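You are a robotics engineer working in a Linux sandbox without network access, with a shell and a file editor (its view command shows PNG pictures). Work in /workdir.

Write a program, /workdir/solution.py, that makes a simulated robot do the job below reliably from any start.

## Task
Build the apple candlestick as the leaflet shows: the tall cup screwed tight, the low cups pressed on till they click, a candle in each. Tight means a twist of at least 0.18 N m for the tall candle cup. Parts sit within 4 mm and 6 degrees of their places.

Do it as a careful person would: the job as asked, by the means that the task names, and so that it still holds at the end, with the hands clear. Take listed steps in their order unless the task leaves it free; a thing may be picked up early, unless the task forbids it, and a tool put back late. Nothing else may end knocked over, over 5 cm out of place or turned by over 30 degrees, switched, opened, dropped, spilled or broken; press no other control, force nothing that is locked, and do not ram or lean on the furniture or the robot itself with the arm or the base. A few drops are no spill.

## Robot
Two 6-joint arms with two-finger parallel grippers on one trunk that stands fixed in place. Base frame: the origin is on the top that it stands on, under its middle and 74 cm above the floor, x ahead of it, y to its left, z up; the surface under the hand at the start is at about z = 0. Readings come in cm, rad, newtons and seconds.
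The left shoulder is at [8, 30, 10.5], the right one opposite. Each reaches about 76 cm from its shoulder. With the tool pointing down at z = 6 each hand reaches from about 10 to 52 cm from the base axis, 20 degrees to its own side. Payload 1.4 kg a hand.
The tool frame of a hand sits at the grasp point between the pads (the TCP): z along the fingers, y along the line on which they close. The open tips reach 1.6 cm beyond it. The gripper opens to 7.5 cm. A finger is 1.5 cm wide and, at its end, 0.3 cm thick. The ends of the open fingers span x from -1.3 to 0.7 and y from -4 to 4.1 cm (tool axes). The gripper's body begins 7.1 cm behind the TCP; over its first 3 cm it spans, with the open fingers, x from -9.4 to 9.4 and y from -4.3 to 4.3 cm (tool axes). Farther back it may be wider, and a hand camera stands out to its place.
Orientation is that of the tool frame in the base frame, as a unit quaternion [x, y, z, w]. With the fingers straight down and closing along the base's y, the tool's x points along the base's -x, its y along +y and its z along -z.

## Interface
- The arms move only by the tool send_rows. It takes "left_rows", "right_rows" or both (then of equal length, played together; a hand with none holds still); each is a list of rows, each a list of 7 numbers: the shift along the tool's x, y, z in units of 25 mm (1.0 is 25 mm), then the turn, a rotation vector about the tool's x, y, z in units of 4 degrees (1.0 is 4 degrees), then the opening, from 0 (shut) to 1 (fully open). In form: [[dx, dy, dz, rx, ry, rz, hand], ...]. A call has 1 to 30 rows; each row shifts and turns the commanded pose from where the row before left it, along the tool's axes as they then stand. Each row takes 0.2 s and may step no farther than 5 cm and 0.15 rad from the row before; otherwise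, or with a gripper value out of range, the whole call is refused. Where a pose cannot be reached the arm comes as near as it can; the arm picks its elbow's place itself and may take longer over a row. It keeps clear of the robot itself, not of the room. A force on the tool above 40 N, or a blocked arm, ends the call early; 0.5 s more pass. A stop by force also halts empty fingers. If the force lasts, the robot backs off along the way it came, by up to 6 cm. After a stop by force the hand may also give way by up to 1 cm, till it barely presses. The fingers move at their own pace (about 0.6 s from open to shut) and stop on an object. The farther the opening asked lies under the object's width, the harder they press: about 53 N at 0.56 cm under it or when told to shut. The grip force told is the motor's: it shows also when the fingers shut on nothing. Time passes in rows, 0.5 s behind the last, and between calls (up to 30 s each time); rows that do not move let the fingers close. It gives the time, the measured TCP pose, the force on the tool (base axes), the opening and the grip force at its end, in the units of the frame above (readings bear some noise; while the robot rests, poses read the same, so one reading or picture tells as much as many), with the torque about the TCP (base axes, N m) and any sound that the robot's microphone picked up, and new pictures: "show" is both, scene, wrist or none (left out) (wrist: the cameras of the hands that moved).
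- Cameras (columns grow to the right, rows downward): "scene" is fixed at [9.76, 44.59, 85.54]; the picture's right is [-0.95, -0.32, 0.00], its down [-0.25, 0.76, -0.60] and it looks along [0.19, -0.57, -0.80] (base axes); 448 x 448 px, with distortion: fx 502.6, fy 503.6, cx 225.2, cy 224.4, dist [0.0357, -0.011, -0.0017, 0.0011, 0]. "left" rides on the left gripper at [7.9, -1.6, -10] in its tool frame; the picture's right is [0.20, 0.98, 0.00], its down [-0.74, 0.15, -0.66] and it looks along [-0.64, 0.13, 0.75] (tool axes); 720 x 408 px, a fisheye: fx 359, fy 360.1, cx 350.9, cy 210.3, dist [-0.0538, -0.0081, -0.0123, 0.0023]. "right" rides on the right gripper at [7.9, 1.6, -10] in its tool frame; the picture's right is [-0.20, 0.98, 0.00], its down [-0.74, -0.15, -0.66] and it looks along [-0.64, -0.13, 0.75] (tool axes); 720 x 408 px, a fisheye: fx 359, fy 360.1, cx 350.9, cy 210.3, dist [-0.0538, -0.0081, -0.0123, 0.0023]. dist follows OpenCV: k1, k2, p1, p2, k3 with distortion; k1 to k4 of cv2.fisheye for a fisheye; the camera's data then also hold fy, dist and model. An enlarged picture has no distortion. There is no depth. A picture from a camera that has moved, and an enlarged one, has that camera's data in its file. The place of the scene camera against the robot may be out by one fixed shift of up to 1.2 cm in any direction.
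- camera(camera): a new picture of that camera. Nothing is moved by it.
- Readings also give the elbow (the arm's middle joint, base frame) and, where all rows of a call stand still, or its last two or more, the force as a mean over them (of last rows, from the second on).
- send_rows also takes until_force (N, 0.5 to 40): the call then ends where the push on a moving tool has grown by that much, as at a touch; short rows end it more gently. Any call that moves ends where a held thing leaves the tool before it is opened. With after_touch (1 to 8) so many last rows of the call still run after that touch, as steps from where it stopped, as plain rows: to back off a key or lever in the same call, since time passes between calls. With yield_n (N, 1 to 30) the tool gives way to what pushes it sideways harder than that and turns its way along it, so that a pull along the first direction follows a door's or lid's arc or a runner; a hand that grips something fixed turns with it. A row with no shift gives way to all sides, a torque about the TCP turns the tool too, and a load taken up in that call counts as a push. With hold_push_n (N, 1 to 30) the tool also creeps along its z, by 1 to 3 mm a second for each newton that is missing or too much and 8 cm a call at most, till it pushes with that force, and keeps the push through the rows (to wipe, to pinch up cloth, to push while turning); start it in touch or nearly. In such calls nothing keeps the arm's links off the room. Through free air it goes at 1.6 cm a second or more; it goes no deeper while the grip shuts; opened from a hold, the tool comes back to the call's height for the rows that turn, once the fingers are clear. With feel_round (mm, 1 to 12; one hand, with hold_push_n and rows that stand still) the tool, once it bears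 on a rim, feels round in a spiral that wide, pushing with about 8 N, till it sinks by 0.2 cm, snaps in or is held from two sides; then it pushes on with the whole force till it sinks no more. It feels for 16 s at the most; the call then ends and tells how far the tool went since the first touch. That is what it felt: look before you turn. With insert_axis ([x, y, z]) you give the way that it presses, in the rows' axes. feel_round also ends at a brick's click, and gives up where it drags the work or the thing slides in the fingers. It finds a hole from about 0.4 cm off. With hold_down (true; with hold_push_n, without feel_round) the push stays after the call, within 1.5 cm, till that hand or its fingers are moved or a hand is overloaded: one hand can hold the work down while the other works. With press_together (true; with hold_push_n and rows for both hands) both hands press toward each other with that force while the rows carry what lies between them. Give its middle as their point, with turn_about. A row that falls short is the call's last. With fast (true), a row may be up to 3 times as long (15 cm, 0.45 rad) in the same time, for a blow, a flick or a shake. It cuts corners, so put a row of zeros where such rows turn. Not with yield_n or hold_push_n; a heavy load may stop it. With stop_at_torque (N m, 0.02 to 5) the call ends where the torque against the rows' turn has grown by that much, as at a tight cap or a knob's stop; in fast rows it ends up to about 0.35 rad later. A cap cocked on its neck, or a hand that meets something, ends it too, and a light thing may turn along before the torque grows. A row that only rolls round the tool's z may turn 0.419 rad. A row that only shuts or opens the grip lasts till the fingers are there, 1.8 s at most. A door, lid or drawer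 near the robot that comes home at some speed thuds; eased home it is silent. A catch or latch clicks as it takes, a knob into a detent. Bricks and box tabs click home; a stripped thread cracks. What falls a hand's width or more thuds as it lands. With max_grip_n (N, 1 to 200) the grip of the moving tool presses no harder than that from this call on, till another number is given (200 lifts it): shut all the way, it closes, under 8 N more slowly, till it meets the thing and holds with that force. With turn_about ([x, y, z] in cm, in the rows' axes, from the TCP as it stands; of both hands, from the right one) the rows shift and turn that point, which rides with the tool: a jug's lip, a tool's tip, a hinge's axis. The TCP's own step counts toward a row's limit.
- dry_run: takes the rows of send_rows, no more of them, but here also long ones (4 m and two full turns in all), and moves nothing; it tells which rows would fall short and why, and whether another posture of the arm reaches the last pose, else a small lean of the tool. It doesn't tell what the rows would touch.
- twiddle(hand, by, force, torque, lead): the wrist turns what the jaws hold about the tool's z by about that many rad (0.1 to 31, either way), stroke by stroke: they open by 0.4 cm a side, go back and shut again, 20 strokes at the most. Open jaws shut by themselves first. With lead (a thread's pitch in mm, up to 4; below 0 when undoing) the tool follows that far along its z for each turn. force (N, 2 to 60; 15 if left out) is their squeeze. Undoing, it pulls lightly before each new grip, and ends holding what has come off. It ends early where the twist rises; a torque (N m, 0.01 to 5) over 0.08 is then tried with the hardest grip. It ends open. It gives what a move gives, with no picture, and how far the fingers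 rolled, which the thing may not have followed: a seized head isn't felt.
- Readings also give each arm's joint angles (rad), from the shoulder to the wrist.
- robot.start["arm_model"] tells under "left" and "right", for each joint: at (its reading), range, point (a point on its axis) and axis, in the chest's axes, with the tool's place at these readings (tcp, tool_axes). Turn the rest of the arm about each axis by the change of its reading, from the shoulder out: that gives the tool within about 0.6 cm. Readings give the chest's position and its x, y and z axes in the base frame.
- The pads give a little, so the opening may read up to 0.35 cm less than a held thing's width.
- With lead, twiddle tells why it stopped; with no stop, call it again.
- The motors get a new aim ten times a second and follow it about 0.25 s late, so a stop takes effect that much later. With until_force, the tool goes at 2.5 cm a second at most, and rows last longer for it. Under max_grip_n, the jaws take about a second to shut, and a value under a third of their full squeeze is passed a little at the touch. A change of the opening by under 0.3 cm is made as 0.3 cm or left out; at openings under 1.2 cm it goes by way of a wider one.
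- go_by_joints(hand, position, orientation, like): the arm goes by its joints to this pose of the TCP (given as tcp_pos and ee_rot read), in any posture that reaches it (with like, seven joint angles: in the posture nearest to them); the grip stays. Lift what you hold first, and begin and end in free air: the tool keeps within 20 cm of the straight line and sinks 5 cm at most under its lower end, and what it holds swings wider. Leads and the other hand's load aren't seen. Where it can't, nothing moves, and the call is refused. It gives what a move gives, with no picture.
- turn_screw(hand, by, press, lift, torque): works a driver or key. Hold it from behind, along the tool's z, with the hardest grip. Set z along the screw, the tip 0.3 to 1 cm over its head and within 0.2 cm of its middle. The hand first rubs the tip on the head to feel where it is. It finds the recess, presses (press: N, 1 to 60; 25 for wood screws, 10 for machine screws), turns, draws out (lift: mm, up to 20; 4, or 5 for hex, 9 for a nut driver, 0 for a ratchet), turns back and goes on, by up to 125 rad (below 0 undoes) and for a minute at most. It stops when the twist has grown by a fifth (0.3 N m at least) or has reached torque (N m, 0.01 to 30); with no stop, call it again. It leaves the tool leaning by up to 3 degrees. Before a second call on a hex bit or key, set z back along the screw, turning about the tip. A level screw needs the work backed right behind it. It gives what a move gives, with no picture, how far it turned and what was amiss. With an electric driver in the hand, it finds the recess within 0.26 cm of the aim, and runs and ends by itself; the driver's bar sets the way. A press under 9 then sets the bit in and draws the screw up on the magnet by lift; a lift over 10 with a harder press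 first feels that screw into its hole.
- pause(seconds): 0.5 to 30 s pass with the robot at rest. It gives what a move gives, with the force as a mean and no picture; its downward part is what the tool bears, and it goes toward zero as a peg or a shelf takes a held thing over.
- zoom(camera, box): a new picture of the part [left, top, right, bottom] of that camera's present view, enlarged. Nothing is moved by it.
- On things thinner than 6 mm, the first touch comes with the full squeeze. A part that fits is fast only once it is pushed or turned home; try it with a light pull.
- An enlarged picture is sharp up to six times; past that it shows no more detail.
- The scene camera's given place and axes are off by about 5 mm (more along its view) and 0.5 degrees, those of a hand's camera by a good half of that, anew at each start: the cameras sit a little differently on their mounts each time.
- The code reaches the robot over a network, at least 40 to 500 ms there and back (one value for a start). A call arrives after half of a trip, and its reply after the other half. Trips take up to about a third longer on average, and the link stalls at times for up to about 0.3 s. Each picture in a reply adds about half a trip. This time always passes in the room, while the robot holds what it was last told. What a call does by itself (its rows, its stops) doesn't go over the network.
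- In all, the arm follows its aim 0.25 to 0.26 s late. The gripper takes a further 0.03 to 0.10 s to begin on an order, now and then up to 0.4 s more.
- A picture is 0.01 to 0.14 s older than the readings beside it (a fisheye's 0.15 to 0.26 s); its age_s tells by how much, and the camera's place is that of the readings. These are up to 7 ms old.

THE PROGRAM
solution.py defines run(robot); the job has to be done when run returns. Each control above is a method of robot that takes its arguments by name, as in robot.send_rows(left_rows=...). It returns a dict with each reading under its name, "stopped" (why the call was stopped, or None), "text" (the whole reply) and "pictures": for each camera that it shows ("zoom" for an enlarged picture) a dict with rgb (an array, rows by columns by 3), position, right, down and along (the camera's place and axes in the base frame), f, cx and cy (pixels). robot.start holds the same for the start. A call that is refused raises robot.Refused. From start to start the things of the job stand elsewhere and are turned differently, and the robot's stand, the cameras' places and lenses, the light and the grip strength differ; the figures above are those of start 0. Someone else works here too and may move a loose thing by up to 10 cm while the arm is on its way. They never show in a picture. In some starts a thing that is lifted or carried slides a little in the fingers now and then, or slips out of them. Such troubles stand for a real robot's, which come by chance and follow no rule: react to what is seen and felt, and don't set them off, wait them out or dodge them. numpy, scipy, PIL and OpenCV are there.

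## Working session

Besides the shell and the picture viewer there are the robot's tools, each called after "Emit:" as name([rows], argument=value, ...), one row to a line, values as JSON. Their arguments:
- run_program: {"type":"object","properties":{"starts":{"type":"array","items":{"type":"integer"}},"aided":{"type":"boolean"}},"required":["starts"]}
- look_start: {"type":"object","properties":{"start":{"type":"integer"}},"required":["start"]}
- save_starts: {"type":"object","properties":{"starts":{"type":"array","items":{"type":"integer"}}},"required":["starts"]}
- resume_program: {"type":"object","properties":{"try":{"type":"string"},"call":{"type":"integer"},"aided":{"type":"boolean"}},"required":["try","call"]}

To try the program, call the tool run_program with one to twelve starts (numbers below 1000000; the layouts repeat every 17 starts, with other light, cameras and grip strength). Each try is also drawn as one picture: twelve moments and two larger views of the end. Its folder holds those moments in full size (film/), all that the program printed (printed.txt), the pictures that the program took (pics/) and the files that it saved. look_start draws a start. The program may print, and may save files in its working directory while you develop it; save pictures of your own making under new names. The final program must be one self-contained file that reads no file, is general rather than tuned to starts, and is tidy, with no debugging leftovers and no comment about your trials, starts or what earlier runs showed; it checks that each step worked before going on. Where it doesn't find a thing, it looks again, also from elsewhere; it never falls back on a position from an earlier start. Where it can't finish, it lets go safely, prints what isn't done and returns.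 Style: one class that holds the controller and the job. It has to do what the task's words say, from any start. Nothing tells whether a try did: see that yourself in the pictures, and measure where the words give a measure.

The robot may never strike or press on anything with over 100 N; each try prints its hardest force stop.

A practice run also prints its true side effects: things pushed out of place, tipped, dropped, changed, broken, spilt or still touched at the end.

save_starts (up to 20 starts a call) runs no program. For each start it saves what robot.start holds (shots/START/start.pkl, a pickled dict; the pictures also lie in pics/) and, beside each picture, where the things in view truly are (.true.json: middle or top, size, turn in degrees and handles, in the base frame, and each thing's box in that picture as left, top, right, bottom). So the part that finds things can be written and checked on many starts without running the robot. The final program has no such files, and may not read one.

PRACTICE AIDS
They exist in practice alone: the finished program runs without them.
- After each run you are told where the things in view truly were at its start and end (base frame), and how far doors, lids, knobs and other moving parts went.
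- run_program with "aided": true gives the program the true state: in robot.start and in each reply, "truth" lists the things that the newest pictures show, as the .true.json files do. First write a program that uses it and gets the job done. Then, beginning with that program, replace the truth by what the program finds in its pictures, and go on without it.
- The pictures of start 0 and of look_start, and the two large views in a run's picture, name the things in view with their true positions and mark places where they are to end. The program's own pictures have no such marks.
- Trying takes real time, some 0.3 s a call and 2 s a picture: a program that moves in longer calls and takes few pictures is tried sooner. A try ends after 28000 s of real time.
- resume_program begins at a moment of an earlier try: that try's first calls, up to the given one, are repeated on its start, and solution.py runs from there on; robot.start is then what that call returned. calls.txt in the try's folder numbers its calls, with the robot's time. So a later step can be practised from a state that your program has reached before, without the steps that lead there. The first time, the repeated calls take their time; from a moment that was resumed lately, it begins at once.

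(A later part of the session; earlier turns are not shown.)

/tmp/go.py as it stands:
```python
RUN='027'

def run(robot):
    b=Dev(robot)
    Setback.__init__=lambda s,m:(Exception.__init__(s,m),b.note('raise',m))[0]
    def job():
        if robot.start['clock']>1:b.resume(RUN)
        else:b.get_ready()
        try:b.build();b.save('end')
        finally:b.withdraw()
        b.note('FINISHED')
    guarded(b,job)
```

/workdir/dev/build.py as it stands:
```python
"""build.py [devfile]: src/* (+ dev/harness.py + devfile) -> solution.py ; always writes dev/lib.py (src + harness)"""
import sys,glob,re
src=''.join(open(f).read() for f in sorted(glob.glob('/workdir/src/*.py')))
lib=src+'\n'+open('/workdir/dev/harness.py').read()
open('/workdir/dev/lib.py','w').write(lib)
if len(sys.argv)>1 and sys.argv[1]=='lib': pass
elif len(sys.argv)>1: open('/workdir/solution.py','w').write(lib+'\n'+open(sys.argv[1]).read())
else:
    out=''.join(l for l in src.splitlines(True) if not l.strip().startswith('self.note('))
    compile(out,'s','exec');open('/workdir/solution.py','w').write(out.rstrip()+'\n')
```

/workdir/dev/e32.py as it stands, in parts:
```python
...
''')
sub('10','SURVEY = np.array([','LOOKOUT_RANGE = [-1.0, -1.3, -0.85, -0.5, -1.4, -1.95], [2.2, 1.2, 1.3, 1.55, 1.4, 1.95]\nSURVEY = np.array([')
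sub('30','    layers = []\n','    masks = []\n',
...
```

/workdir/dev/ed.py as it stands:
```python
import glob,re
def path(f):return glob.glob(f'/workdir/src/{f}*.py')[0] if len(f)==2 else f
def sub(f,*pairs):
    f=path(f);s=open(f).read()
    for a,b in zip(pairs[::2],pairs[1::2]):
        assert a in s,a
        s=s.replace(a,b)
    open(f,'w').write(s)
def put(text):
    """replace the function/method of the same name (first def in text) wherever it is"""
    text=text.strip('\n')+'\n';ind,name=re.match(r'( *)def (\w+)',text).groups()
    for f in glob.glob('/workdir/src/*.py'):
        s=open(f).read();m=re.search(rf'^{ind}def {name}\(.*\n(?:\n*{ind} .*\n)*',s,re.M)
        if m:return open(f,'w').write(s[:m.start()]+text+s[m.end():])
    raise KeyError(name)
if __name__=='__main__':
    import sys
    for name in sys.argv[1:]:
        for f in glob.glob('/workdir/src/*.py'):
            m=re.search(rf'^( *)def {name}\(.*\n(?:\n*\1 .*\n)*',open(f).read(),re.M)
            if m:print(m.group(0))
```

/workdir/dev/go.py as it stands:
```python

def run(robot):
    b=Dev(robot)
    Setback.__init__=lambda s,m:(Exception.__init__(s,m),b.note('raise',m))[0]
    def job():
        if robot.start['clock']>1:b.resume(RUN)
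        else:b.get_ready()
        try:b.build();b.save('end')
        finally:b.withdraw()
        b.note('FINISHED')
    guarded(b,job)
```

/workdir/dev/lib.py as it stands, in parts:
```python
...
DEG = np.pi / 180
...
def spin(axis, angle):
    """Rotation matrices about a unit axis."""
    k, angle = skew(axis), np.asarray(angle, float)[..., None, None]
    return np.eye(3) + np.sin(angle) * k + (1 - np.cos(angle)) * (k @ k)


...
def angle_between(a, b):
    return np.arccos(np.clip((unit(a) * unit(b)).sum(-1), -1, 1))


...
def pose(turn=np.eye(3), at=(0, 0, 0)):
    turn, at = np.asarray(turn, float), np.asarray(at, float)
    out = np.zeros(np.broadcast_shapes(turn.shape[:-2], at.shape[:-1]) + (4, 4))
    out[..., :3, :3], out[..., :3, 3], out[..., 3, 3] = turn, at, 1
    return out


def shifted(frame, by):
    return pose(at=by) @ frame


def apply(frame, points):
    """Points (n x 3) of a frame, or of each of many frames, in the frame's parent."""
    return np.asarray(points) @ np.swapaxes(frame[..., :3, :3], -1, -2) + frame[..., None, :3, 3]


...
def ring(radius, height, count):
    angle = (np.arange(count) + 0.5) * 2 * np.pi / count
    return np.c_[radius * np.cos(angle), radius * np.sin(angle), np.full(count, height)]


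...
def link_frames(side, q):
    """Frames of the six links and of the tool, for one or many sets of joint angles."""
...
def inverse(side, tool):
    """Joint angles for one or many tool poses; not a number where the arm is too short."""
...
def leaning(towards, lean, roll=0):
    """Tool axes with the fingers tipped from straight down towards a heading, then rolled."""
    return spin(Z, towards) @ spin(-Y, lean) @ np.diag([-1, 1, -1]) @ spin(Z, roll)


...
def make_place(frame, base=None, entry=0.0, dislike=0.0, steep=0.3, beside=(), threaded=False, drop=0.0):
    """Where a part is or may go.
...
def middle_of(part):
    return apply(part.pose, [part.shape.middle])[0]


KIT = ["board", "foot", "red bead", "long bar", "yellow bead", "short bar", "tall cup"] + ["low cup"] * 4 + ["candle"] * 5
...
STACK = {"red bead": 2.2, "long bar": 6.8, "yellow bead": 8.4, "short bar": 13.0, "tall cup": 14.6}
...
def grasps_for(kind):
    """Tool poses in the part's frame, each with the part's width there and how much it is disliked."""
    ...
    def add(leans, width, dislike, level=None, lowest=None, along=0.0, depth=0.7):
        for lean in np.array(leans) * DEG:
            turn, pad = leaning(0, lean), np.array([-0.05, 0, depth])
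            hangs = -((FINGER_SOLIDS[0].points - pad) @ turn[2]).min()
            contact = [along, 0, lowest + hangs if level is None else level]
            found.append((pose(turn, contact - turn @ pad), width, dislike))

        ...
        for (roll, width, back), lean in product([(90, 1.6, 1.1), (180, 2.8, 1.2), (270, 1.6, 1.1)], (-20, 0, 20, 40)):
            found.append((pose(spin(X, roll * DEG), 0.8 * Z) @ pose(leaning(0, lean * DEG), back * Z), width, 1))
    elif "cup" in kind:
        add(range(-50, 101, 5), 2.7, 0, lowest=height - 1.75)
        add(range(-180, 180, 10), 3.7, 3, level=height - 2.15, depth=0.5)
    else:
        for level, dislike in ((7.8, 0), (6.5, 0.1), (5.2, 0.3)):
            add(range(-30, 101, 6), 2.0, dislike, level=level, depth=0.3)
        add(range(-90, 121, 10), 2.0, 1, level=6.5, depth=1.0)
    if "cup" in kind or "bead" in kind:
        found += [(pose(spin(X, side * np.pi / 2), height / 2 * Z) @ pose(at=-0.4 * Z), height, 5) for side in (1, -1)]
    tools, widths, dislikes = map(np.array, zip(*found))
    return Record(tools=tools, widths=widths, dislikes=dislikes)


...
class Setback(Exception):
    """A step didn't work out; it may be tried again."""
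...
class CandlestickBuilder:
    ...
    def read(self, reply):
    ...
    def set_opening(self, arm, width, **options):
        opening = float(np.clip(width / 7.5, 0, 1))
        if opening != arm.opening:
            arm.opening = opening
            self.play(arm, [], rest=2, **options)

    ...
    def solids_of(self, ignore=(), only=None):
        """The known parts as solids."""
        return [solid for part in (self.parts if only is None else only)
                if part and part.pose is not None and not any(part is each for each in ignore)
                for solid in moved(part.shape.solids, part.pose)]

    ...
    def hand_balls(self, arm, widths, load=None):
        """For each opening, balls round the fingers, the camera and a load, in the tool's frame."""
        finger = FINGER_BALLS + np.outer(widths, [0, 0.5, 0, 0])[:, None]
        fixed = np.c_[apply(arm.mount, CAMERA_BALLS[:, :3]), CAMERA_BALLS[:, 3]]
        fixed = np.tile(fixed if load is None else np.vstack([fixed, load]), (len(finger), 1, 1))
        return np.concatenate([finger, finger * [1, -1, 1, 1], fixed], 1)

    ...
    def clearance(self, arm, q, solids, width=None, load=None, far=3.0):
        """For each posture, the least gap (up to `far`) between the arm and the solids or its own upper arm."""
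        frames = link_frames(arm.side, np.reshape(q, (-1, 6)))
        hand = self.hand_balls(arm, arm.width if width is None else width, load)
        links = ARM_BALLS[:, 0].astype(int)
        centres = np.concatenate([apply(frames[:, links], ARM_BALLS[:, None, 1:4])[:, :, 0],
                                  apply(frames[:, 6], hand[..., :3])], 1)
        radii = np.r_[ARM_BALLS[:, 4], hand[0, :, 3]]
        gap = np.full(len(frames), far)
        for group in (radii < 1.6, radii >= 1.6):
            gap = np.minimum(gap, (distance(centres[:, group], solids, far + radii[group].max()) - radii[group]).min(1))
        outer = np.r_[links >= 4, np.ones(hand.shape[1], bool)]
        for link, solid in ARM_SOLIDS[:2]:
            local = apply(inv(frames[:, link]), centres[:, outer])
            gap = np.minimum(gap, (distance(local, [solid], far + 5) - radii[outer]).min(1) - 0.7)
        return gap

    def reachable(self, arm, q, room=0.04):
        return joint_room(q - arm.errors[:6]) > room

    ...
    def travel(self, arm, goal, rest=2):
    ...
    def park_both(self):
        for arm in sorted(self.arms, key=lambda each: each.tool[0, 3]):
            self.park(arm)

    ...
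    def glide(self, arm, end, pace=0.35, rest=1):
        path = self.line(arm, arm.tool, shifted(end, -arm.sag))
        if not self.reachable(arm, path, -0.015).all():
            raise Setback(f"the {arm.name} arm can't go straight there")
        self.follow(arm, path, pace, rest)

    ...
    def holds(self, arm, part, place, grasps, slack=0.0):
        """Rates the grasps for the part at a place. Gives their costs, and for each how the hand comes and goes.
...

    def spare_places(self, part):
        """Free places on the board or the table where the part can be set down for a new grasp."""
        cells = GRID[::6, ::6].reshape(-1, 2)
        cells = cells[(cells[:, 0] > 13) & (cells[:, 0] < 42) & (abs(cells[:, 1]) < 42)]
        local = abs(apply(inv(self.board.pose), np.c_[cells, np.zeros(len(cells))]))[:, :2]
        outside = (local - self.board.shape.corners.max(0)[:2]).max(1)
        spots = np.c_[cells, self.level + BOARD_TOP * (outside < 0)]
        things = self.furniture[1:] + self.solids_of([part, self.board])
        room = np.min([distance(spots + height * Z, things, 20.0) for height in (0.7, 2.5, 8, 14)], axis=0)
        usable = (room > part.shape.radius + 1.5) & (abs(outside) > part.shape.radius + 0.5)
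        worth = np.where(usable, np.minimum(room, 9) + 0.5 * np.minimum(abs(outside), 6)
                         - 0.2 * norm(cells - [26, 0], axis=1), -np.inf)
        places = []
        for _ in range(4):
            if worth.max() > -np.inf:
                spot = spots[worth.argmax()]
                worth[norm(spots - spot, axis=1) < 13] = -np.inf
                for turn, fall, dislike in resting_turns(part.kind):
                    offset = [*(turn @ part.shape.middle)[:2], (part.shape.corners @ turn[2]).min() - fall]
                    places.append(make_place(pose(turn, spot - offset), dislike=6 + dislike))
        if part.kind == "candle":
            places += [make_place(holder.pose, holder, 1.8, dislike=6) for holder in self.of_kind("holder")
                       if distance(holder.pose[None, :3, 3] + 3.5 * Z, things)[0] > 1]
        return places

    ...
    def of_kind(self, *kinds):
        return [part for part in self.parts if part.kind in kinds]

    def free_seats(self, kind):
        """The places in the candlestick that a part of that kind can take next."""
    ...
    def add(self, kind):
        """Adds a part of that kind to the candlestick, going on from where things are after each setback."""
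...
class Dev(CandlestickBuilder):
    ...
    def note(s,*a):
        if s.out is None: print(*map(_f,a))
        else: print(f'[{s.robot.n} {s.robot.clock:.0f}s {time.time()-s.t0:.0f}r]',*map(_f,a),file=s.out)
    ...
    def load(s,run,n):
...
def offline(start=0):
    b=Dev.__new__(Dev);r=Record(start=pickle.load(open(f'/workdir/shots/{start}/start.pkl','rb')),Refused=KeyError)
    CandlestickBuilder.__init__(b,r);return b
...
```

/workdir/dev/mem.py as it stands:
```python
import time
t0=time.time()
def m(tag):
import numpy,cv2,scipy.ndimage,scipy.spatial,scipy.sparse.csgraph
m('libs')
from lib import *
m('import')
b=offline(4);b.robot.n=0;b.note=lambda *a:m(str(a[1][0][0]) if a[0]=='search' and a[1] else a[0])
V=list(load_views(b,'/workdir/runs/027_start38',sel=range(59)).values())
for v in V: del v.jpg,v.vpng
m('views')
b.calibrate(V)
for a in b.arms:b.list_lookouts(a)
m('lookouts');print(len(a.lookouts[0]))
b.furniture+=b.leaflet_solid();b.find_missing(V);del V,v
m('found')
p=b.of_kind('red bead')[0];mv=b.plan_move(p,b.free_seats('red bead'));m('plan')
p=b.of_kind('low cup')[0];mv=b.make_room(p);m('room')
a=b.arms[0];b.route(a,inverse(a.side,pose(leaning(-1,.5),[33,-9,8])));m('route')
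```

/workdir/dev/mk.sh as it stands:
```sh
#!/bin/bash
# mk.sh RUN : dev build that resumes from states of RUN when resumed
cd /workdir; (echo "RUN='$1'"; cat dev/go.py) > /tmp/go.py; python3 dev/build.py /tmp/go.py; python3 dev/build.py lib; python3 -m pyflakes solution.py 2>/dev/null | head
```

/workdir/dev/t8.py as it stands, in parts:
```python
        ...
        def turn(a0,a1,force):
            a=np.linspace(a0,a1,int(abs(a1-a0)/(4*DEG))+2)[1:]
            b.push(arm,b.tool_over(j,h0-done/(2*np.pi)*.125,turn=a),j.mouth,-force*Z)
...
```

```bash
cd /workdir; sed -i "s/sub('10','SURVEY/sub('15','SURVEY/" dev/e32.py; cat >> dev/e32.py <<'E'
sub('05','''def distance(points''','''def shrunk(solids, length):
    return [Record(**{**vars(solid), "planes": solid.planes + [0, 0, 0, length]}) for solid in solids]


def distance(points''')
sub('20',"""    `steep` tells how much the hand should come from above; `beside` are parts that it must come close to.
""","""    `steep` tells how much the hand should come from above; `beside` are parts that it must come close to.
    `squeeze` tells how far the hand may push squat loose parts aside.
""","rise=entry - drop + 1.5 if base else 3.0, threaded=threaded)","rise=entry - drop + 1.5 if base else 3.0, threaded=threaded, squeeze=0.0)")
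sub('65',"""        things = self.furniture[1:] + self.solids_of([part, self.board, *place.bases])
        if len(kind):""","""        squat = [each for each in self.of_kind(*STACK, "low cup") if each is not part and not each.base]
        things = (self.furniture[1:] + self.solids_of([part, self.board, *place.bases, *squat])
                  + shrunk(self.solids_of(only=squat), place.squeeze))
        if len(kind):""",
"def plan_move(self, part, goals, lift=3.2):","def plan_move(self, part, goals, lift=3.2, squeeze=0.0):",
"places[0].rise = 3.2 if holder else lift","places[0].rise, places[0].squeeze = 3.2 if holder else lift, squeeze")
put('''
    def make_room(self, part):
        """A move that takes away the nearest loose neighbour of a part that can't be got at."""
        def gap(point):
            return distance(point[None], self.solids_of(only=[part]), far=20.0)[0]

        loose = [each for each in self.of_kind(*KIT[2:]) if each is not part and each.pose is not None and not each.done]
        for each in sorted(loose, key=lambda each: gap(middle_of(each))):
            places = [place for place in self.spare_places(each) if gap(place.pose[:3, 3]) > 13]
            if gap(middle_of(each)) < 11.5 and places and (move := self.plan_cramped_move(each, places)):
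                return move
        return None
''')
sub('65','''    def make_room(self''','''    def plan_cramped_move(self, part, goals):
        """A move with room to spare if there is one, or else with a low lift or a squeeze."""
        moves = (self.plan_move(part, goals, lift, squeeze) for squeeze, lift in product((0, 0.4), (3.2, 0.9)))
        return next(filter(None, moves), None)

    def make_room(self''')
sub('80',"move = self.plan_move(part, seats) or self.plan_move(part, seats, lift=0.9) or self.make_room(part)",
"move = (self.plan_cramped_move(part, seats) or self.make_room(part)\n                    or self.plan_move(part, seats, squeeze=1.0))")
E
python3 dev/e32.py; python3 dev/build.py lib; cd dev; export OMP_NUM_THREADS=1 OPENBLAS_NUM_THREADS=1; cat > mc.py <<'E'
from lib import *
import glob,re
rng=np.random.default_rng(int(sys.argv[1]));S=[]
for d in ['025_start22','025_start24','025_start27','025_start30','025_start28','027_start37']:
    for l in open(f'/workdir/runs/{d}/log.txt'):
        m=re.match(r'\[(\d+) .*SAVED (.*)',l)
        if m and m[2]!='end':S.append((d,int(m[1]),m[2]))
for it in range(int(sys.argv[2])):
    d,n,kind=S[rng.integers(len(S))];b=offline(4);b.robot.n=0;b.list_lookouts=lambda a:0;b.load(d,n)
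    for p in b.parts:
        if p.place:p.place.squeeze=0
    p=[p for p in b.of_kind(kind) if not p.done][0];things=b.furniture[1:]+b.solids_of([p,b.board])
    while True:
        tilt={'tall cup':[52,76,0,180],'low cup':[50,105,105,0,180],'candle':[90],'red bead':[102,0,180],'yellow bead':[102,0,180]}.get(kind)
        t=rng.choice(tilt or [0,0,90,180]);R=spin(Z,rng.uniform(0,6.28))@spin(Y if tilt else X,t*DEG)
        xy=b.foot.pose[:2,3]+[-2,-4]+rng.normal(0,[8,13])
        on=(abs(apply(inv(b.board.pose),[[*xy,0]])[0,:2])<[32,13]).all()
        p.pose=pose(R,[*(xy-(R@p.shape.middle)[:2]),b.level+1.2*on-(p.shape.corners@R[2]).min()])
        g=distance(apply(p.pose,p.shape.skin),things).min()
        if g>0.05:break
    t0=time.time();seats=b.free_seats(kind)
    how='plan' if (mv:=b.plan_cramped_move(p,seats)) else 'room' if (mv:=b.make_room(p)) else 'NONE'
    if how=='room':
        for o in b.of_kind(*KIT[2:]):
            if o is not p and not o.done and o.pose is not None and distance(middle_of(o)[None],b.solids_of(only=[p]),20.)[0]<11.5:o.pose=None
        if not b.plan_cramped_move(p,seats):how='NONE2'
    print(how,kind,t,middle_of(p)[:2].round(),'rel',(middle_of(p)-b.foot.pose[:3,3])[:2].round(),f'gap {g:.1f} cost {mv.cost if mv else 0:.0f} {time.time()-t0:.0f}s',flush=True)
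    if how.startswith('NONE'):pickle.dump((d,n,kind,p.pose),open(f'mc_{sys.argv[1]}_{it}.pkl','wb'))
E
(timeout 540 python3 mc.py 1 80 > mc1.txt 2>&1 &) ; timeout 540 python3 mc.py 2 80 > mc2.txt 2>&1; cat mc1.txt mc2.txt | cut -d' ' -f1 | sort | uniq -c; grep -h NONE mc1.txt mc2.txt | head -30
```

```text
     14 NONE
     26 NONE2
    113 plan
      5 room
NONE2 candle 90 [ 34. -10.] rel [ -4. -14.] gap 1.6 cost 7 15s
NONE candle 90 [23.  6.] rel [-11.  -2.] gap 3.3 cost 0 3s
NONE2 candle 90 [42. -5.] rel [ 5. -7.] gap 1.0 cost 7 15s
NONE candle 90 [51.  0.] rel [14. -1.] gap 0.2 cost 0 4s
NONE candle 90 [30. 45.] rel [-9. 33.] gap 10.0 cost 0 4s
NONE2 short bar 90 [31.  0.] rel [-7. -4.] gap 0.1 cost 8 31s
NONE2 short bar 90 [26.  3.] rel [-11. -10.] gap 0.3 cost 8 35s
NONE2 long bar 90 [21. 17.] rel [-12.   3.] gap 2.8 cost 8 26s
NONE candle 90 [25. 10.] rel [-13.   6.] gap 3.8 cost 0 2s
NONE2 low cup 105 [36.  6.] rel [ 3. -9.] gap 0.4 cost 8 11s
NONE2 candle 90 [34. -3.] rel [ -4. -15.] gap 0.1 cost 8 11s
NONE candle 90 [33. 16.] rel [-4. 15.] gap 5.0 cost 0 3s
NONE2 candle 90 [ 50. -22.] rel [ 11. -34.] gap 7.2 cost 7 18s
NONE tall cup 180 [33. 16.] rel [-6.  5.] gap 0.1 cost 0 3s
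NONE2 low cup 105 [26.  7.] rel [-12.   3.] gap 3.0 cost 12 6s
NONE candle 90 [29. -6.] rel [ -6. -14.] gap 0.1 cost 0 4s
NONE2 low cup 105 [48.  5.] rel [13. -3.] gap 2.7 cost 8 10s
NONE2 low cup 180 [46. -2.] rel [ 8. -6.] gap 1.7 cost 8 12s
NONE tall cup 180 [33. 25.] rel [-1. 10.] gap 1.7 cost 0 34s
NONE2 short bar 90 [40. -3.] rel [  5. -11.] gap 0.1 cost 8 6s
NONE short bar 180 [39. 33.] rel [ 1. 20.] gap 4.1 cost 0 18s
NONE candle 90 [33. 21.] rel [-5.  8.] gap 0.4 cost 0 4s
NONE tall cup 180 [25. 18.] rel [-14.   6.] gap 6.2 cost 0 32s
NONE tall cup 180 [41. 13.] rel [7. 5.] gap 0.3 cost 0 30s
NONE low cup 105 [34. 17.] rel [-1.  9.] gap 0.4 cost 0 2s
NONE2 candle 90 [ 34. -12.] rel [ -3. -14.] gap 0.5 cost 8 15s
NONE2 short bar 90 [ 29. -10.] rel [ -9. -15.] gap 2.2 cost 7 30s
NONE2 low cup 50 [50. -4.] rel [12. -8.] gap 2.6 cost 8 12s
NONE2 tall cup 180 [30.  5.] rel [-8. -7.] gap 2.1 cost 8 68s
NONE candle 90 [16. 12.] rel [-18.  -2.] gap 3.9 cost 0 5s
```

```bash
cd /workdir; for f in $(grep -lE "TEXT.*(left the tool|thud)" runs/0[12]*/log.txt); do echo $f; grep -E "TEXT.*(left the tool|thud)|\] plan|\] search" $f | grep -B1 -A2 -E "TEXT" | sed -E 's/^\[([0-9]+) [^]]*\]/\1/; s/ +/ /g; s/; the comm.*//' | cut -c1-110 | head -7; done
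```

```text
runs/018_start8/log.txt
228 plan tall cup right hops 1 cost 4.52 lean 65.00 to [38.08 -2.43 15.23]
239 TEXT stopped in row 14 (right hand): the held thing left the tool
runs/022_start19/log.txt
64 plan red bead left cost 5.50 from [ 3.28 10.76 2.71] lean 48.00 to [32.55 0.98 4.3 ]
207 TEXT stopped in row 11 (left hand): the held thing left the tool
217 plan long bar left cost 1.51 from [39.11 21.08 1.98] lean 42.00 to [32.61 1.06 7.66]
268 plan yellow bead right cost 1.37 from [25.74 16.54 3.48] lean 42.00 to [32.6 1.1 9.55]
--
799 plan low cup right cost 2.48 from [ 27.34 -10.8 2.78] lean 35.00 to [31.47 -7.31 9.26]
813 TEXT stopped in row 13 (right hand): the held thing left the tool
runs/022_start26/log.txt
320 plan tall cup right cost 4.84 from [ 43.16 -35.44 2.46] lean 75.00 to [33.16 -8.51 15.43]
531 TEXT stopped in row 6 (right hand): the held thing left the tool
585 plan low cup right cost 2.74 from [ 32.38 -28.35 2.64] lean 30.00 to [39.12 -9.89 15.23]
638 plan low cup right cost 2.54 from [ 21.03 -33.55 1.74] lean 20.00 to [34.84 -0.18 9.21]
runs/022_start27/log.txt
300 plan tall cup right cost 5.42 from [ 43.59 -26.19 2.26] lean 90.00 to [38.33 4.3 15.55]
536 TEXT stopped in row 9 (right hand): the held thing left the tool
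850 TEXT stopped in row 6 (left hand): the held thing left the tool
1286 plan low cup left cost 3.10 from [ 22.48 -17.72 1.64] lean 55.00 to [41.52 4.98 15.62]
1344 plan low cup right cost 2.72 from [34.25 -7.49 2.66] lean 45.00 to [36.35 -4.33 9.67]
runs/025_start23/log.txt
313 plan tall cup right cost 5.81 from [ 30.97 -12.27 3. ] lean 90.00 to [33.19 6.93 15.94] 3.20 2.70
717 TEXT stopped in row 4 (right hand): the held thing left the tool
828 plan low cup right cost 2.92 from [ 24.59 -26.51 1.81] lean 45.00 to [39.64 5.48 15.87] 3.20 2.70
881 plan low cup left cost 3.64 from [44.11 -4.18 2.85] lean 35.00 to [34.91 15.25 9.77] 3.20 2.70
runs/025_start28/log.txt
293 plan tall cup left cost 4.30 from [ 22.95 -12.39 2.46] lean 70.00 to [38.83 11.3 15.36] 3.20 2.70
318 TEXT heard: thud
349 search ((tall cup [29.19 -6.17 2.71] 0.71))
356 plan tall cup left cost 8.61 from [29.19 -6.13 2.75] lean 95.00 to [38.88 11.37 15.35] 3.20 2.70
runs/025_start33/log.txt
265 plan tall cup right cost 5.81 from [ 43.04 -26.84 2.78] lean 85.00 to [36.53 1. 15.84] 3.20 2.70
443 TEXT stopped in row 6 (right hand): the held thing left the tool
475 search ((foot [ 40.97 -19.18 9.61] 0.17) (foot [ 39.09 -17.12 7.33] 0.25) (foot [ 38.28 -17.96 7.97] 0.15)
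529 search ((foot [ 40.43 -21.51 9.25] 0.17) (foot [ 36.95 -19.37 7.31] 0.13) (foot [ 42.29 -23.84 7.02] 0.13)
```

```bash
cd /workdir/dev; export OMP_NUM_THREADS=1 OPENBLAS_NUM_THREADS=1; rm -f mc_*.pkl; sed -i 's/if g>0.05:break/if g>0.05 and distance(apply(p.pose,p.shape.skin),b.solids_of(only=[b.board])).min()>-0.15:break/' mc.py; (timeout 560 python3 mc.py 1 100 > mc1.txt 2>&1 &) ; timeout 560 python3 mc.py 2 100 > mc2.txt 2>&1; cat mc1.txt mc2.txt | cut -d' ' -f1 | sort | uniq -c; grep -n NONE mc1.txt mc2.txt | sed 's/mc//; s/.txt//; s/cost.*//' | sort -k2,4 | head -40
```

```text
     19 NONE
     19 NONE2
     89 plan
      5 room
1:1:NONE2 candle 90 [ 34. -10.] rel [ -4. -14.] gap 1.6 
2:11:NONE2 candle 90 [ 34. -12.] rel [ -3. -14.] gap 0.5 
2:61:NONE candle 90 [23. 13.] rel [-10.  -2.] gap 2.0 
1:24:NONE candle 90 [29.  6.] rel [-9.  2.] gap 1.1 
1:13:NONE candle 90 [30. 45.] rel [-9. 33.] gap 10.0 
1:31:NONE2 candle 90 [31.  2.] rel [ -3. -12.] gap 1.0 
2:14:NONE candle 90 [32.  1.] rel [ -2. -14.] gap 0.1 
1:51:NONE candle 90 [33. -3.] rel [ -6. -14.] gap 3.6 
2:69:NONE candle 90 [34. 26.] rel [ 1. 12.] gap 1.2 
1:36:NONE candle 90 [36. 23.] rel [3. 8.] gap 0.8 
2:36:NONE candle 90 [36. 14.] rel [-1. 12.] gap 2.5 
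2:44:NONE candle 90 [36. -9.] rel [ -2. -13.] gap 0.8 
2:62:NONE candle 90 [36. 14.] rel [-2. 10.] gap 1.9 
1:34:NONE candle 90 [37. 23.] rel [-2. 11.] gap 1.9 
2:63:NONE2 candle 90 [37.  4.] rel [  3. -11.] gap 1.1 
1:52:NONE candle 90 [40. 18.] rel [ 5. 10.] gap 0.9 
1:11:NONE2 candle 90 [42. -5.] rel [ 5. -7.] gap 1.0 
1:26:NONE2 candle 90 [44.  1.] rel [  5. -10.] gap 1.4 
1:38:NONE candle 90 [46. 11.] rel [13. -3.] gap 1.1 
1:12:NONE candle 90 [51.  0.] rel [14. -1.] gap 0.2 
2:29:NONE2 long bar 90 [35.  9.] rel [ 1. -5.] gap 0.1 
2:39:NONE2 long bar 90 [32. 16.] rel [-6.  3.] gap 0.2 
1:53:NONE low cup 105 [46. 20.] rel [13.  5.] gap 1.4 
1:61:NONE2 low cup 105 [29. -1.] rel [-6. -9.] gap 1.8 
2:58:NONE2 low cup 105 [31.  3.] rel [-8. -9.] gap 2.7 
2:7:NONE low cup 105 [34. 17.] rel [-1.  9.] gap 0.4 
1:42:NONE2 low cup 180 [46. -2.] rel [ 8. -6.] gap 1.7 
1:17:NONE2 short bar 180 [24. 18.] rel [-13.   6.] gap 0.8 
2:15:NONE2 short bar 180 [27. -7.] rel [ -6. -22.] gap 1.4 
2:16:NONE2 short bar 180 [48. 18.] rel [10.  6.] gap 1.7 
2:56:NONE short bar 180 [32. 32.] rel [-3. 24.] gap 6.7 
1:16:NONE2 short bar 90 [31.  0.] rel [-7. -4.] gap 0.1 
1:20:NONE2 tall cup 180 [27. -1.] rel [-10.  -3.] gap 2.1 
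1:43:NONE tall cup 180 [33. 25.] rel [-1. 10.] gap 1.7 
2:22:NONE2 tall cup 180 [25.  0.] rel [ -8. -14.] gap 0.9 
2:4:NONE tall cup 180 [41. 13.] rel [7. 5.] gap 0.3 
2:19:NONE2 yellow bead 180 [41. -8.] rel [  4. -10.] gap 1.0 
2:31:NONE2 yellow bead 180 [42. -5.] rel [  3. -10.] gap 0.6 
```

```bash
cd /workdir; python3 - <<'E'
import sys;sys.path.insert(0,'/workdir/dev')
from ed import *
put('''
def resting_turns(part):
    """The ways to set a part down for a new grasp: its turn, how far it falls and how much that is disliked."""
    swings = spin(Z, np.arange(0, 180 if "bar" in part.kind else 360, 45) * DEG)
    if "bar" in part.kind:
        turns = [(turn, 1.0 if roll else 0, 1.5 if roll else 0)
                 for roll in (0, 40, -40, 105, -105) for turn in swings @ spin(X, roll * DEG)]
        return turns + [(turn, 0, 1.5) for turn in swings @ part.pose[:3, :3] if turn[2, 2] < 0.5]
    lying = {"tall cup": 75, "low cup": 105, "candle": 90}.get(part.kind, 102)
    turns = [(turn, 0, 1.5) for turn in swings @ spin(Y, lying * DEG)] + [(np.eye(3), 0, 0.5 * (part.kind == "candle"))]
    if part.pose[2, 2] < -0.9:
        turns += [(turn, 0.5, 2.5) for turn in swings @ spin(Y, 120 * DEG)] + [(spin(Y, np.pi), 0, 1.5)]
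    return turns
''')
sub('65','resting_turns(part.kind)','resting_turns(part)')
sub('35','''        add(range(-90, 121, 10), 2.0, 1, level=6.5, depth=1.0)
''','''        for level, dislike in ((6.5, 1), (8.2, 2), (4.5, 2), (1.2, 3)):
            add(range(-150, 151, 12), 2.0, dislike, level=level, depth=1.0)
''')
E
python3 dev/build.py lib; cd dev;  export OMP_NUM_THREADS=1 OPENBLAS_NUM_THREADS=1; cat > mc2.py <<'E'
from lib import *
import glob
for f in sorted(glob.glob(f'mc_{sys.argv[1]}_*.pkl')):
    d,n,kind,P=pickle.load(open(f,'rb'));b=offline(4);b.robot.n=0;b.list_lookouts=lambda a:0;b.load(d,n)
    p=[p for p in b.of_kind(kind) if not p.done][0];p.pose=P;t0=time.time();seats=b.free_seats(kind)
    how='plan' if (mv:=b.plan_cramped_move(p,seats)) else 'room'
    if how=='room':
        for o in b.of_kind(*KIT[2:]):
            if o is not p and not o.done and o.pose is not None and distance(middle_of(o)[None],b.solids_of(only=[p]),20.)[0]<11.5:o.pose=None
        if not b.plan_cramped_move(p,seats):how='NONE'
    pl=make_place(P);pl.rise=.9
    print(how,f[3:-4],kind,round(angle_between(P[:3,2],Z)/DEG),middle_of(p)[:2].round(),'rel',(middle_of(p)-b.foot.pose[:3,3])[:2].round(),'ax',P[:2,2].round(1),'grasps',[len(b.holds(a,p,pl,grasps_for(kind))[1]) for a in b.arms],f'{time.time()-t0:.0f}s',flush=True)
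E
(timeout 560 python3 mc2.py 1 > mc1.txt 2>&1 &) ; timeout 560 python3 mc2.py 2 > mc2.txt 2>&1; sleep 15; cat mc1.txt mc2.txt | cut -d' ' -f1 | sort | uniq -c; grep -h NONE mc1.txt mc2.txt | sort -k3,5 | head -40
```

```text
     24 NONE
     14 plan
NONE 2_10 candle 90 [ 34. -12.] rel [ -3. -14.] ax [ 0.2 -1. ] grasps [0, 0] 13s
NONE 2_60 candle 90 [23. 13.] rel [-10.  -2.] ax [ 0.4 -0.9] grasps [0, 0] 10s
NONE 1_12 candle 90 [30. 45.] rel [-9. 33.] ax [1.  0.1] grasps [0, 0] 13s
NONE 1_35 candle 90 [36. 23.] rel [3. 8.] ax [ 1.  -0.2] grasps [0, 0] 9s
NONE 2_61 candle 90 [36. 14.] rel [-2. 10.] ax [0.9 0.4] grasps [1, 0] 135s
NONE 2_62 candle 90 [37.  4.] rel [  3. -11.] ax [-1.   0.1] grasps [0, 0] 17s
NONE 1_51 candle 90 [40. 18.] rel [ 5. 10.] ax [-1.  -0.3] grasps [0, 0] 9s
NONE 1_10 candle 90 [42. -5.] rel [ 5. -7.] ax [-0.7 -0.7] grasps [0, 0] 14s
NONE 1_25 candle 90 [44.  1.] rel [  5. -10.] ax [ 1.  -0.2] grasps [0, 0] 9s
NONE 1_37 candle 90 [46. 11.] rel [13. -3.] ax [-0.2  1. ] grasps [0, 0] 9s
NONE 1_11 candle 90 [51.  0.] rel [14. -1.] ax [0.3 1. ] grasps [0, 0] 13s
NONE 2_28 long bar 90 [35.  9.] rel [ 1. -5.] ax [-0.3 -1. ] grasps [0, 0] 2s
NONE 2_38 long bar 90 [32. 16.] rel [-6.  3.] ax [ 1. -0.] grasps [0, 0] 2s
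NONE 1_52 low cup 105 [46. 20.] rel [13.  5.] ax [-0.9 -0.3] grasps [0, 0] 4s
NONE 1_60 low cup 105 [29. -1.] rel [-6. -9.] ax [-0.7  0.7] grasps [0, 0] 5s
NONE 2_57 low cup 105 [31.  3.] rel [-8. -9.] ax [-0.3 -0.9] grasps [0, 0] 3s
NONE 2_6 low cup 105 [34. 17.] rel [-1.  9.] ax [ 0.5 -0.8] grasps [0, 0] 6s
NONE 1_41 low cup 180 [46. -2.] rel [ 8. -6.] ax [0. 0.] grasps [0, 0] 6s
NONE 1_16 short bar 180 [24. 18.] rel [-13.   6.] ax [ 0. -0.] grasps [2, 1] 47s
NONE 2_14 short bar 180 [27. -7.] rel [ -6. -22.] ax [-0. -0.] grasps [2, 4] 40s
NONE 2_15 short bar 180 [48. 18.] rel [10.  6.] ax [-0. -0.] grasps [4, 0] 47s
NONE 2_55 short bar 180 [32. 32.] rel [-3. 24.] ax [ 0. -0.] grasps [4, 0] 24s
NONE 1_15 short bar 90 [31.  0.] rel [-7. -4.] ax [1.  0.2] grasps [3, 3] 37s
NONE 2_30 yellow bead 180 [42. -5.] rel [  3. -10.] ax [ 0. -0.] grasps [0, 0] 14s
```

```bash
cd /workdir; python3 - <<'E'
import sys;sys.path.insert(0,'/workdir/dev')
from ed import *
sub('65','''    def spare_places(self, part):''','''    def room_over(self, spots, part):
        """How much room the part and a hand above it would have at each spot."""
        things = self.furniture[1:] + self.solids_of([part, self.board])
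        return np.min([distance(spots + height * Z, things, 20.0) for height in (0.7, 2.5, 8, 14)], axis=0)

    def spare_places(self, part):''',
'''        things = self.furniture[1:] + self.solids_of([part, self.board])
        room = np.min([distance(spots + height * Z, things, 20.0) for height in (0.7, 2.5, 8, 14)], axis=0)
''','''        room = self.room_over(spots, part)
''',"if distance(holder.pose[None, :3, 3] + 3.5 * Z, things)[0] > 1]","if distance(holder.pose[None, :3, 3] + 3.5 * Z, self.solids_of([part]))[0] > 1]")
s=open(path('65')).read().rstrip('\n')+'''

    def plan_shove(self, part):
        """An arm and its tool's poses, to push the part with shut fingers to where it has more room; or None."""
        skin, own = apply(part.pose, part.shape.skin), self.solids_of(only=[part])
        things, spot = self.furniture + self.solids_of([part]), np.r_[middle_of(part)[:2], skin[:, 2].min()]
        turns = np.array([leaning(*np.array(angles) * DEG)
                          for angles in product(range(0, 360, 20), range(0, 75, 12), range(-90, 181, 90))])
        ways = ring(6, 0, 24)
        worth = (np.minimum(self.room_over(spot + ways, part), 9) - 0.3 * norm(spot + ways - 26 * X, axis=1)
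                 + self.random.uniform(0, 1, len(ways)))
        for way in ways[np.argsort(-worth)[:16]]:
            if distance(skin + 0.5 * Z + np.linspace(0.2, 1, 5)[:, None, None] * way, things).min() < 0:
                continue
            behind = spot + 0.9 * Z - np.linspace(2, 0, 50)[:, None] * way
            tip = behind[max(np.argmax(distance(behind, own) < 1.2) - 1, 0)]
            tools = pose(turns, tip - turns @ (1.4 * Z))
            stops = np.stack([tools @ pose(at=-5 * Z), tools, shifted(tools, 0.6 * way), shifted(tools, 1.2 * way),
                              shifted(tools, 1.1 * way) @ pose(at=-5 * Z)], 1)
            for arm in sorted(self.arms, key=lambda each: -each.side * spot[1]):
                q = inverse(arm.side, stops)
                usable = np.flatnonzero(self.reachable(arm, q).all(1))
                if len(usable):
                    gap = np.minimum(self.clearance(arm, q[usable], things, 0).reshape(-1, 5).min(1),
                                     self.clearance(arm, q[usable, :2], own, 0).reshape(-1, 2).min(1))
                    if gap.max() > 0.25:
                        return arm, stops[usable[gap.argmax()]]
        return None

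'''
open(path('65'),'w').write(s)
s=open(path('70')).read().rstrip('\n')+'''

    def shove(self, part):
        """Pushes a part that can't be grasped where it lies. After that it counts as lost."""
        arm, stops = self.plan_shove(part) or (None, None)
        if not arm:
            raise Setback(f"the {part.kind} can't be got at")
        self.note("shove", arm.name, stops[1][:3, 3], stops[3][:3, 3], stops[1][:3, 2])
        self.park_both()
        self.set_opening(arm, 0)
        self.travel(arm, inverse(arm.side, stops[0]))
        part.last_pose, part.pose = shifted(part.pose, 0.8 * (stops[3] - stops[1])[:3, 3]), None
        for stop in stops[1:]:
            self.glide(arm, stop, pace=0.15)
'''
open(path('70'),'w').write(s)
sub('80','''            move = (self.plan_cramped_move(part, seats) or self.make_room(part)
                    or self.plan_move(part, seats, squeeze=1.0))
        if not move:
            raise Setback(f"the {kind} can't be grasped")
''','''            move = self.plan_cramped_move(part, seats) or self.make_room(part)
            if not move:
                self.shove(part)
                return
''')
E
python3 dev/build.py lib; cd dev;  export OMP_NUM_THREADS=1 OPENBLAS_NUM_THREADS=1; grep -h NONE mc1.txt mc2.txt | cut -d' ' -f2 > none.txt; cat > mc3.py <<'E'
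from lib import *
for f in open('none.txt').read().split()[int(sys.argv[1])::2]:
    d,n,kind,P=pickle.load(open(f'mc_{f}.pkl','rb'));b=offline(4);b.robot.n=0;b.list_lookouts=lambda a:0;b.load(d,n)
    p=[p for p in b.of_kind(kind) if not p.done][0];p.pose=P;t0=time.time();seats=b.free_seats(kind);out=[]
    if P[2,2]<-.9 and 'bar' in kind:continue
    for k in range(3):
        s=b.plan_shove(p)
        if not s:out.append('noshove');break
        w=(s[1][3]-s[1][1])[:3,3]/1.2;p.pose=shifted(p.pose,w);out.append(w[:2].round())
        if (abs(apply(inv(b.board.pose),[middle_of(p)])[0,:2])>[32,13]).any(): p.pose[2,3]+=b.level-apply(p.pose,p.shape.skin)[:,2].min()
        if b.plan_move(p,seats,.9):out.append('OK');break
    print(f,kind,*out,f'{time.time()-t0:.0f}s',flush=True)
E
(timeout 500 python3 mc3.py 0 > m1.txt 2>&1 &) ; timeout 500 python3 mc3.py 1 > m2.txt 2>&1; sleep 40; cat m1.txt m2.txt | cut -c1-120
```

```text
1_10 candle noshove 1s
1_12 candle noshove 0s
1_35 candle [ 6. -1.] OK 18s
1_41 low cup noshove 1s
1_52 low cup [ 1. -6.] [-1. -6.] noshove 2s
2_10 candle noshove 1s
2_30 yellow bead noshove 0s
2_6 low cup [-6.  1.] OK 5s
2_61 candle [-6. -1.] OK 16s
1_11 candle noshove 0s
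1_15 short bar [-1.  6.] [-2. -6.] [-2. -6.] 12s
1_25 candle noshove 0s
1_37 candle noshove 0s
1_51 candle [ 6. -2.] noshove 1s
1_60 low cup [-6.  2.] OK 1s
2_28 long bar noshove 0s
2_38 long bar noshove 0s
2_57 low cup [-4. -5.] OK 6s
2_60 candle [-1. -6.] OK 1s
2_62 candle noshove 1s
```

```bash
cd /workdir; python3 - <<'E'
import sys;sys.path.insert(0,'/workdir/dev')
from ed import *
sub('65','- 0.3 * norm(spot + ways','- 0.15 * norm(spot + ways')
E
dev/mk.sh 028; cd dev; OMP_NUM_THREADS=1 OPENBLAS_NUM_THREADS=1 python3 mem.py | tr '\n' ';'
```

```text
libs 82 peak 82 0s;import 100 peak 100 0s;views 169 peak 169 1s;calib 209 peak 338 8s;lookouts 228 peak 228 9s;88466;board 267 peak 267 9s;foot 303 peak 303 11s;candle 315 peak 315 12s;red bead 315 peak 315 15s;low cup 316 peak 316 34s;long bar 340 peak 340 37s;short bar 342 peak 342 39s;found 342 peak 342 39s;plan 302 peak 342 45s;room 334 peak 418 55s;route 334 peak 334 55s;
```

```bash
cd /workdir; python3 - <<'E'
import sys;sys.path.insert(0,'/workdir/dev')
from ed import *
sub('60','''        frames = link_frames(arm.side, np.reshape(q, (-1, 6)))
        hand = self.hand_balls(arm, arm.width if width is None else width, load)
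''','''        q = np.reshape(q, (-1, 6))
        widths = np.broadcast_to(arm.width if width is None else width, len(q))
        if len(q) > 600:
            return np.concatenate([self.clearance(arm, q[k:k + 600], solids, widths[k:k + 600], load, far)
                                   for k in range(0, len(q), 600)])
        frames, hand = link_frames(arm.side, q), self.hand_balls(arm, widths, load)
''')
E
dev/mk.sh 028; cd dev; OMP_NUM_THREADS=1 OPENBLAS_NUM_THREADS=1 python3 mem.py | tail -4 | tr '\n' ';'
```

```text
found 317 peak 341 36s;plan 318 peak 318 43s;room 318 peak 318 54s;route 318 peak 318 54s;
```

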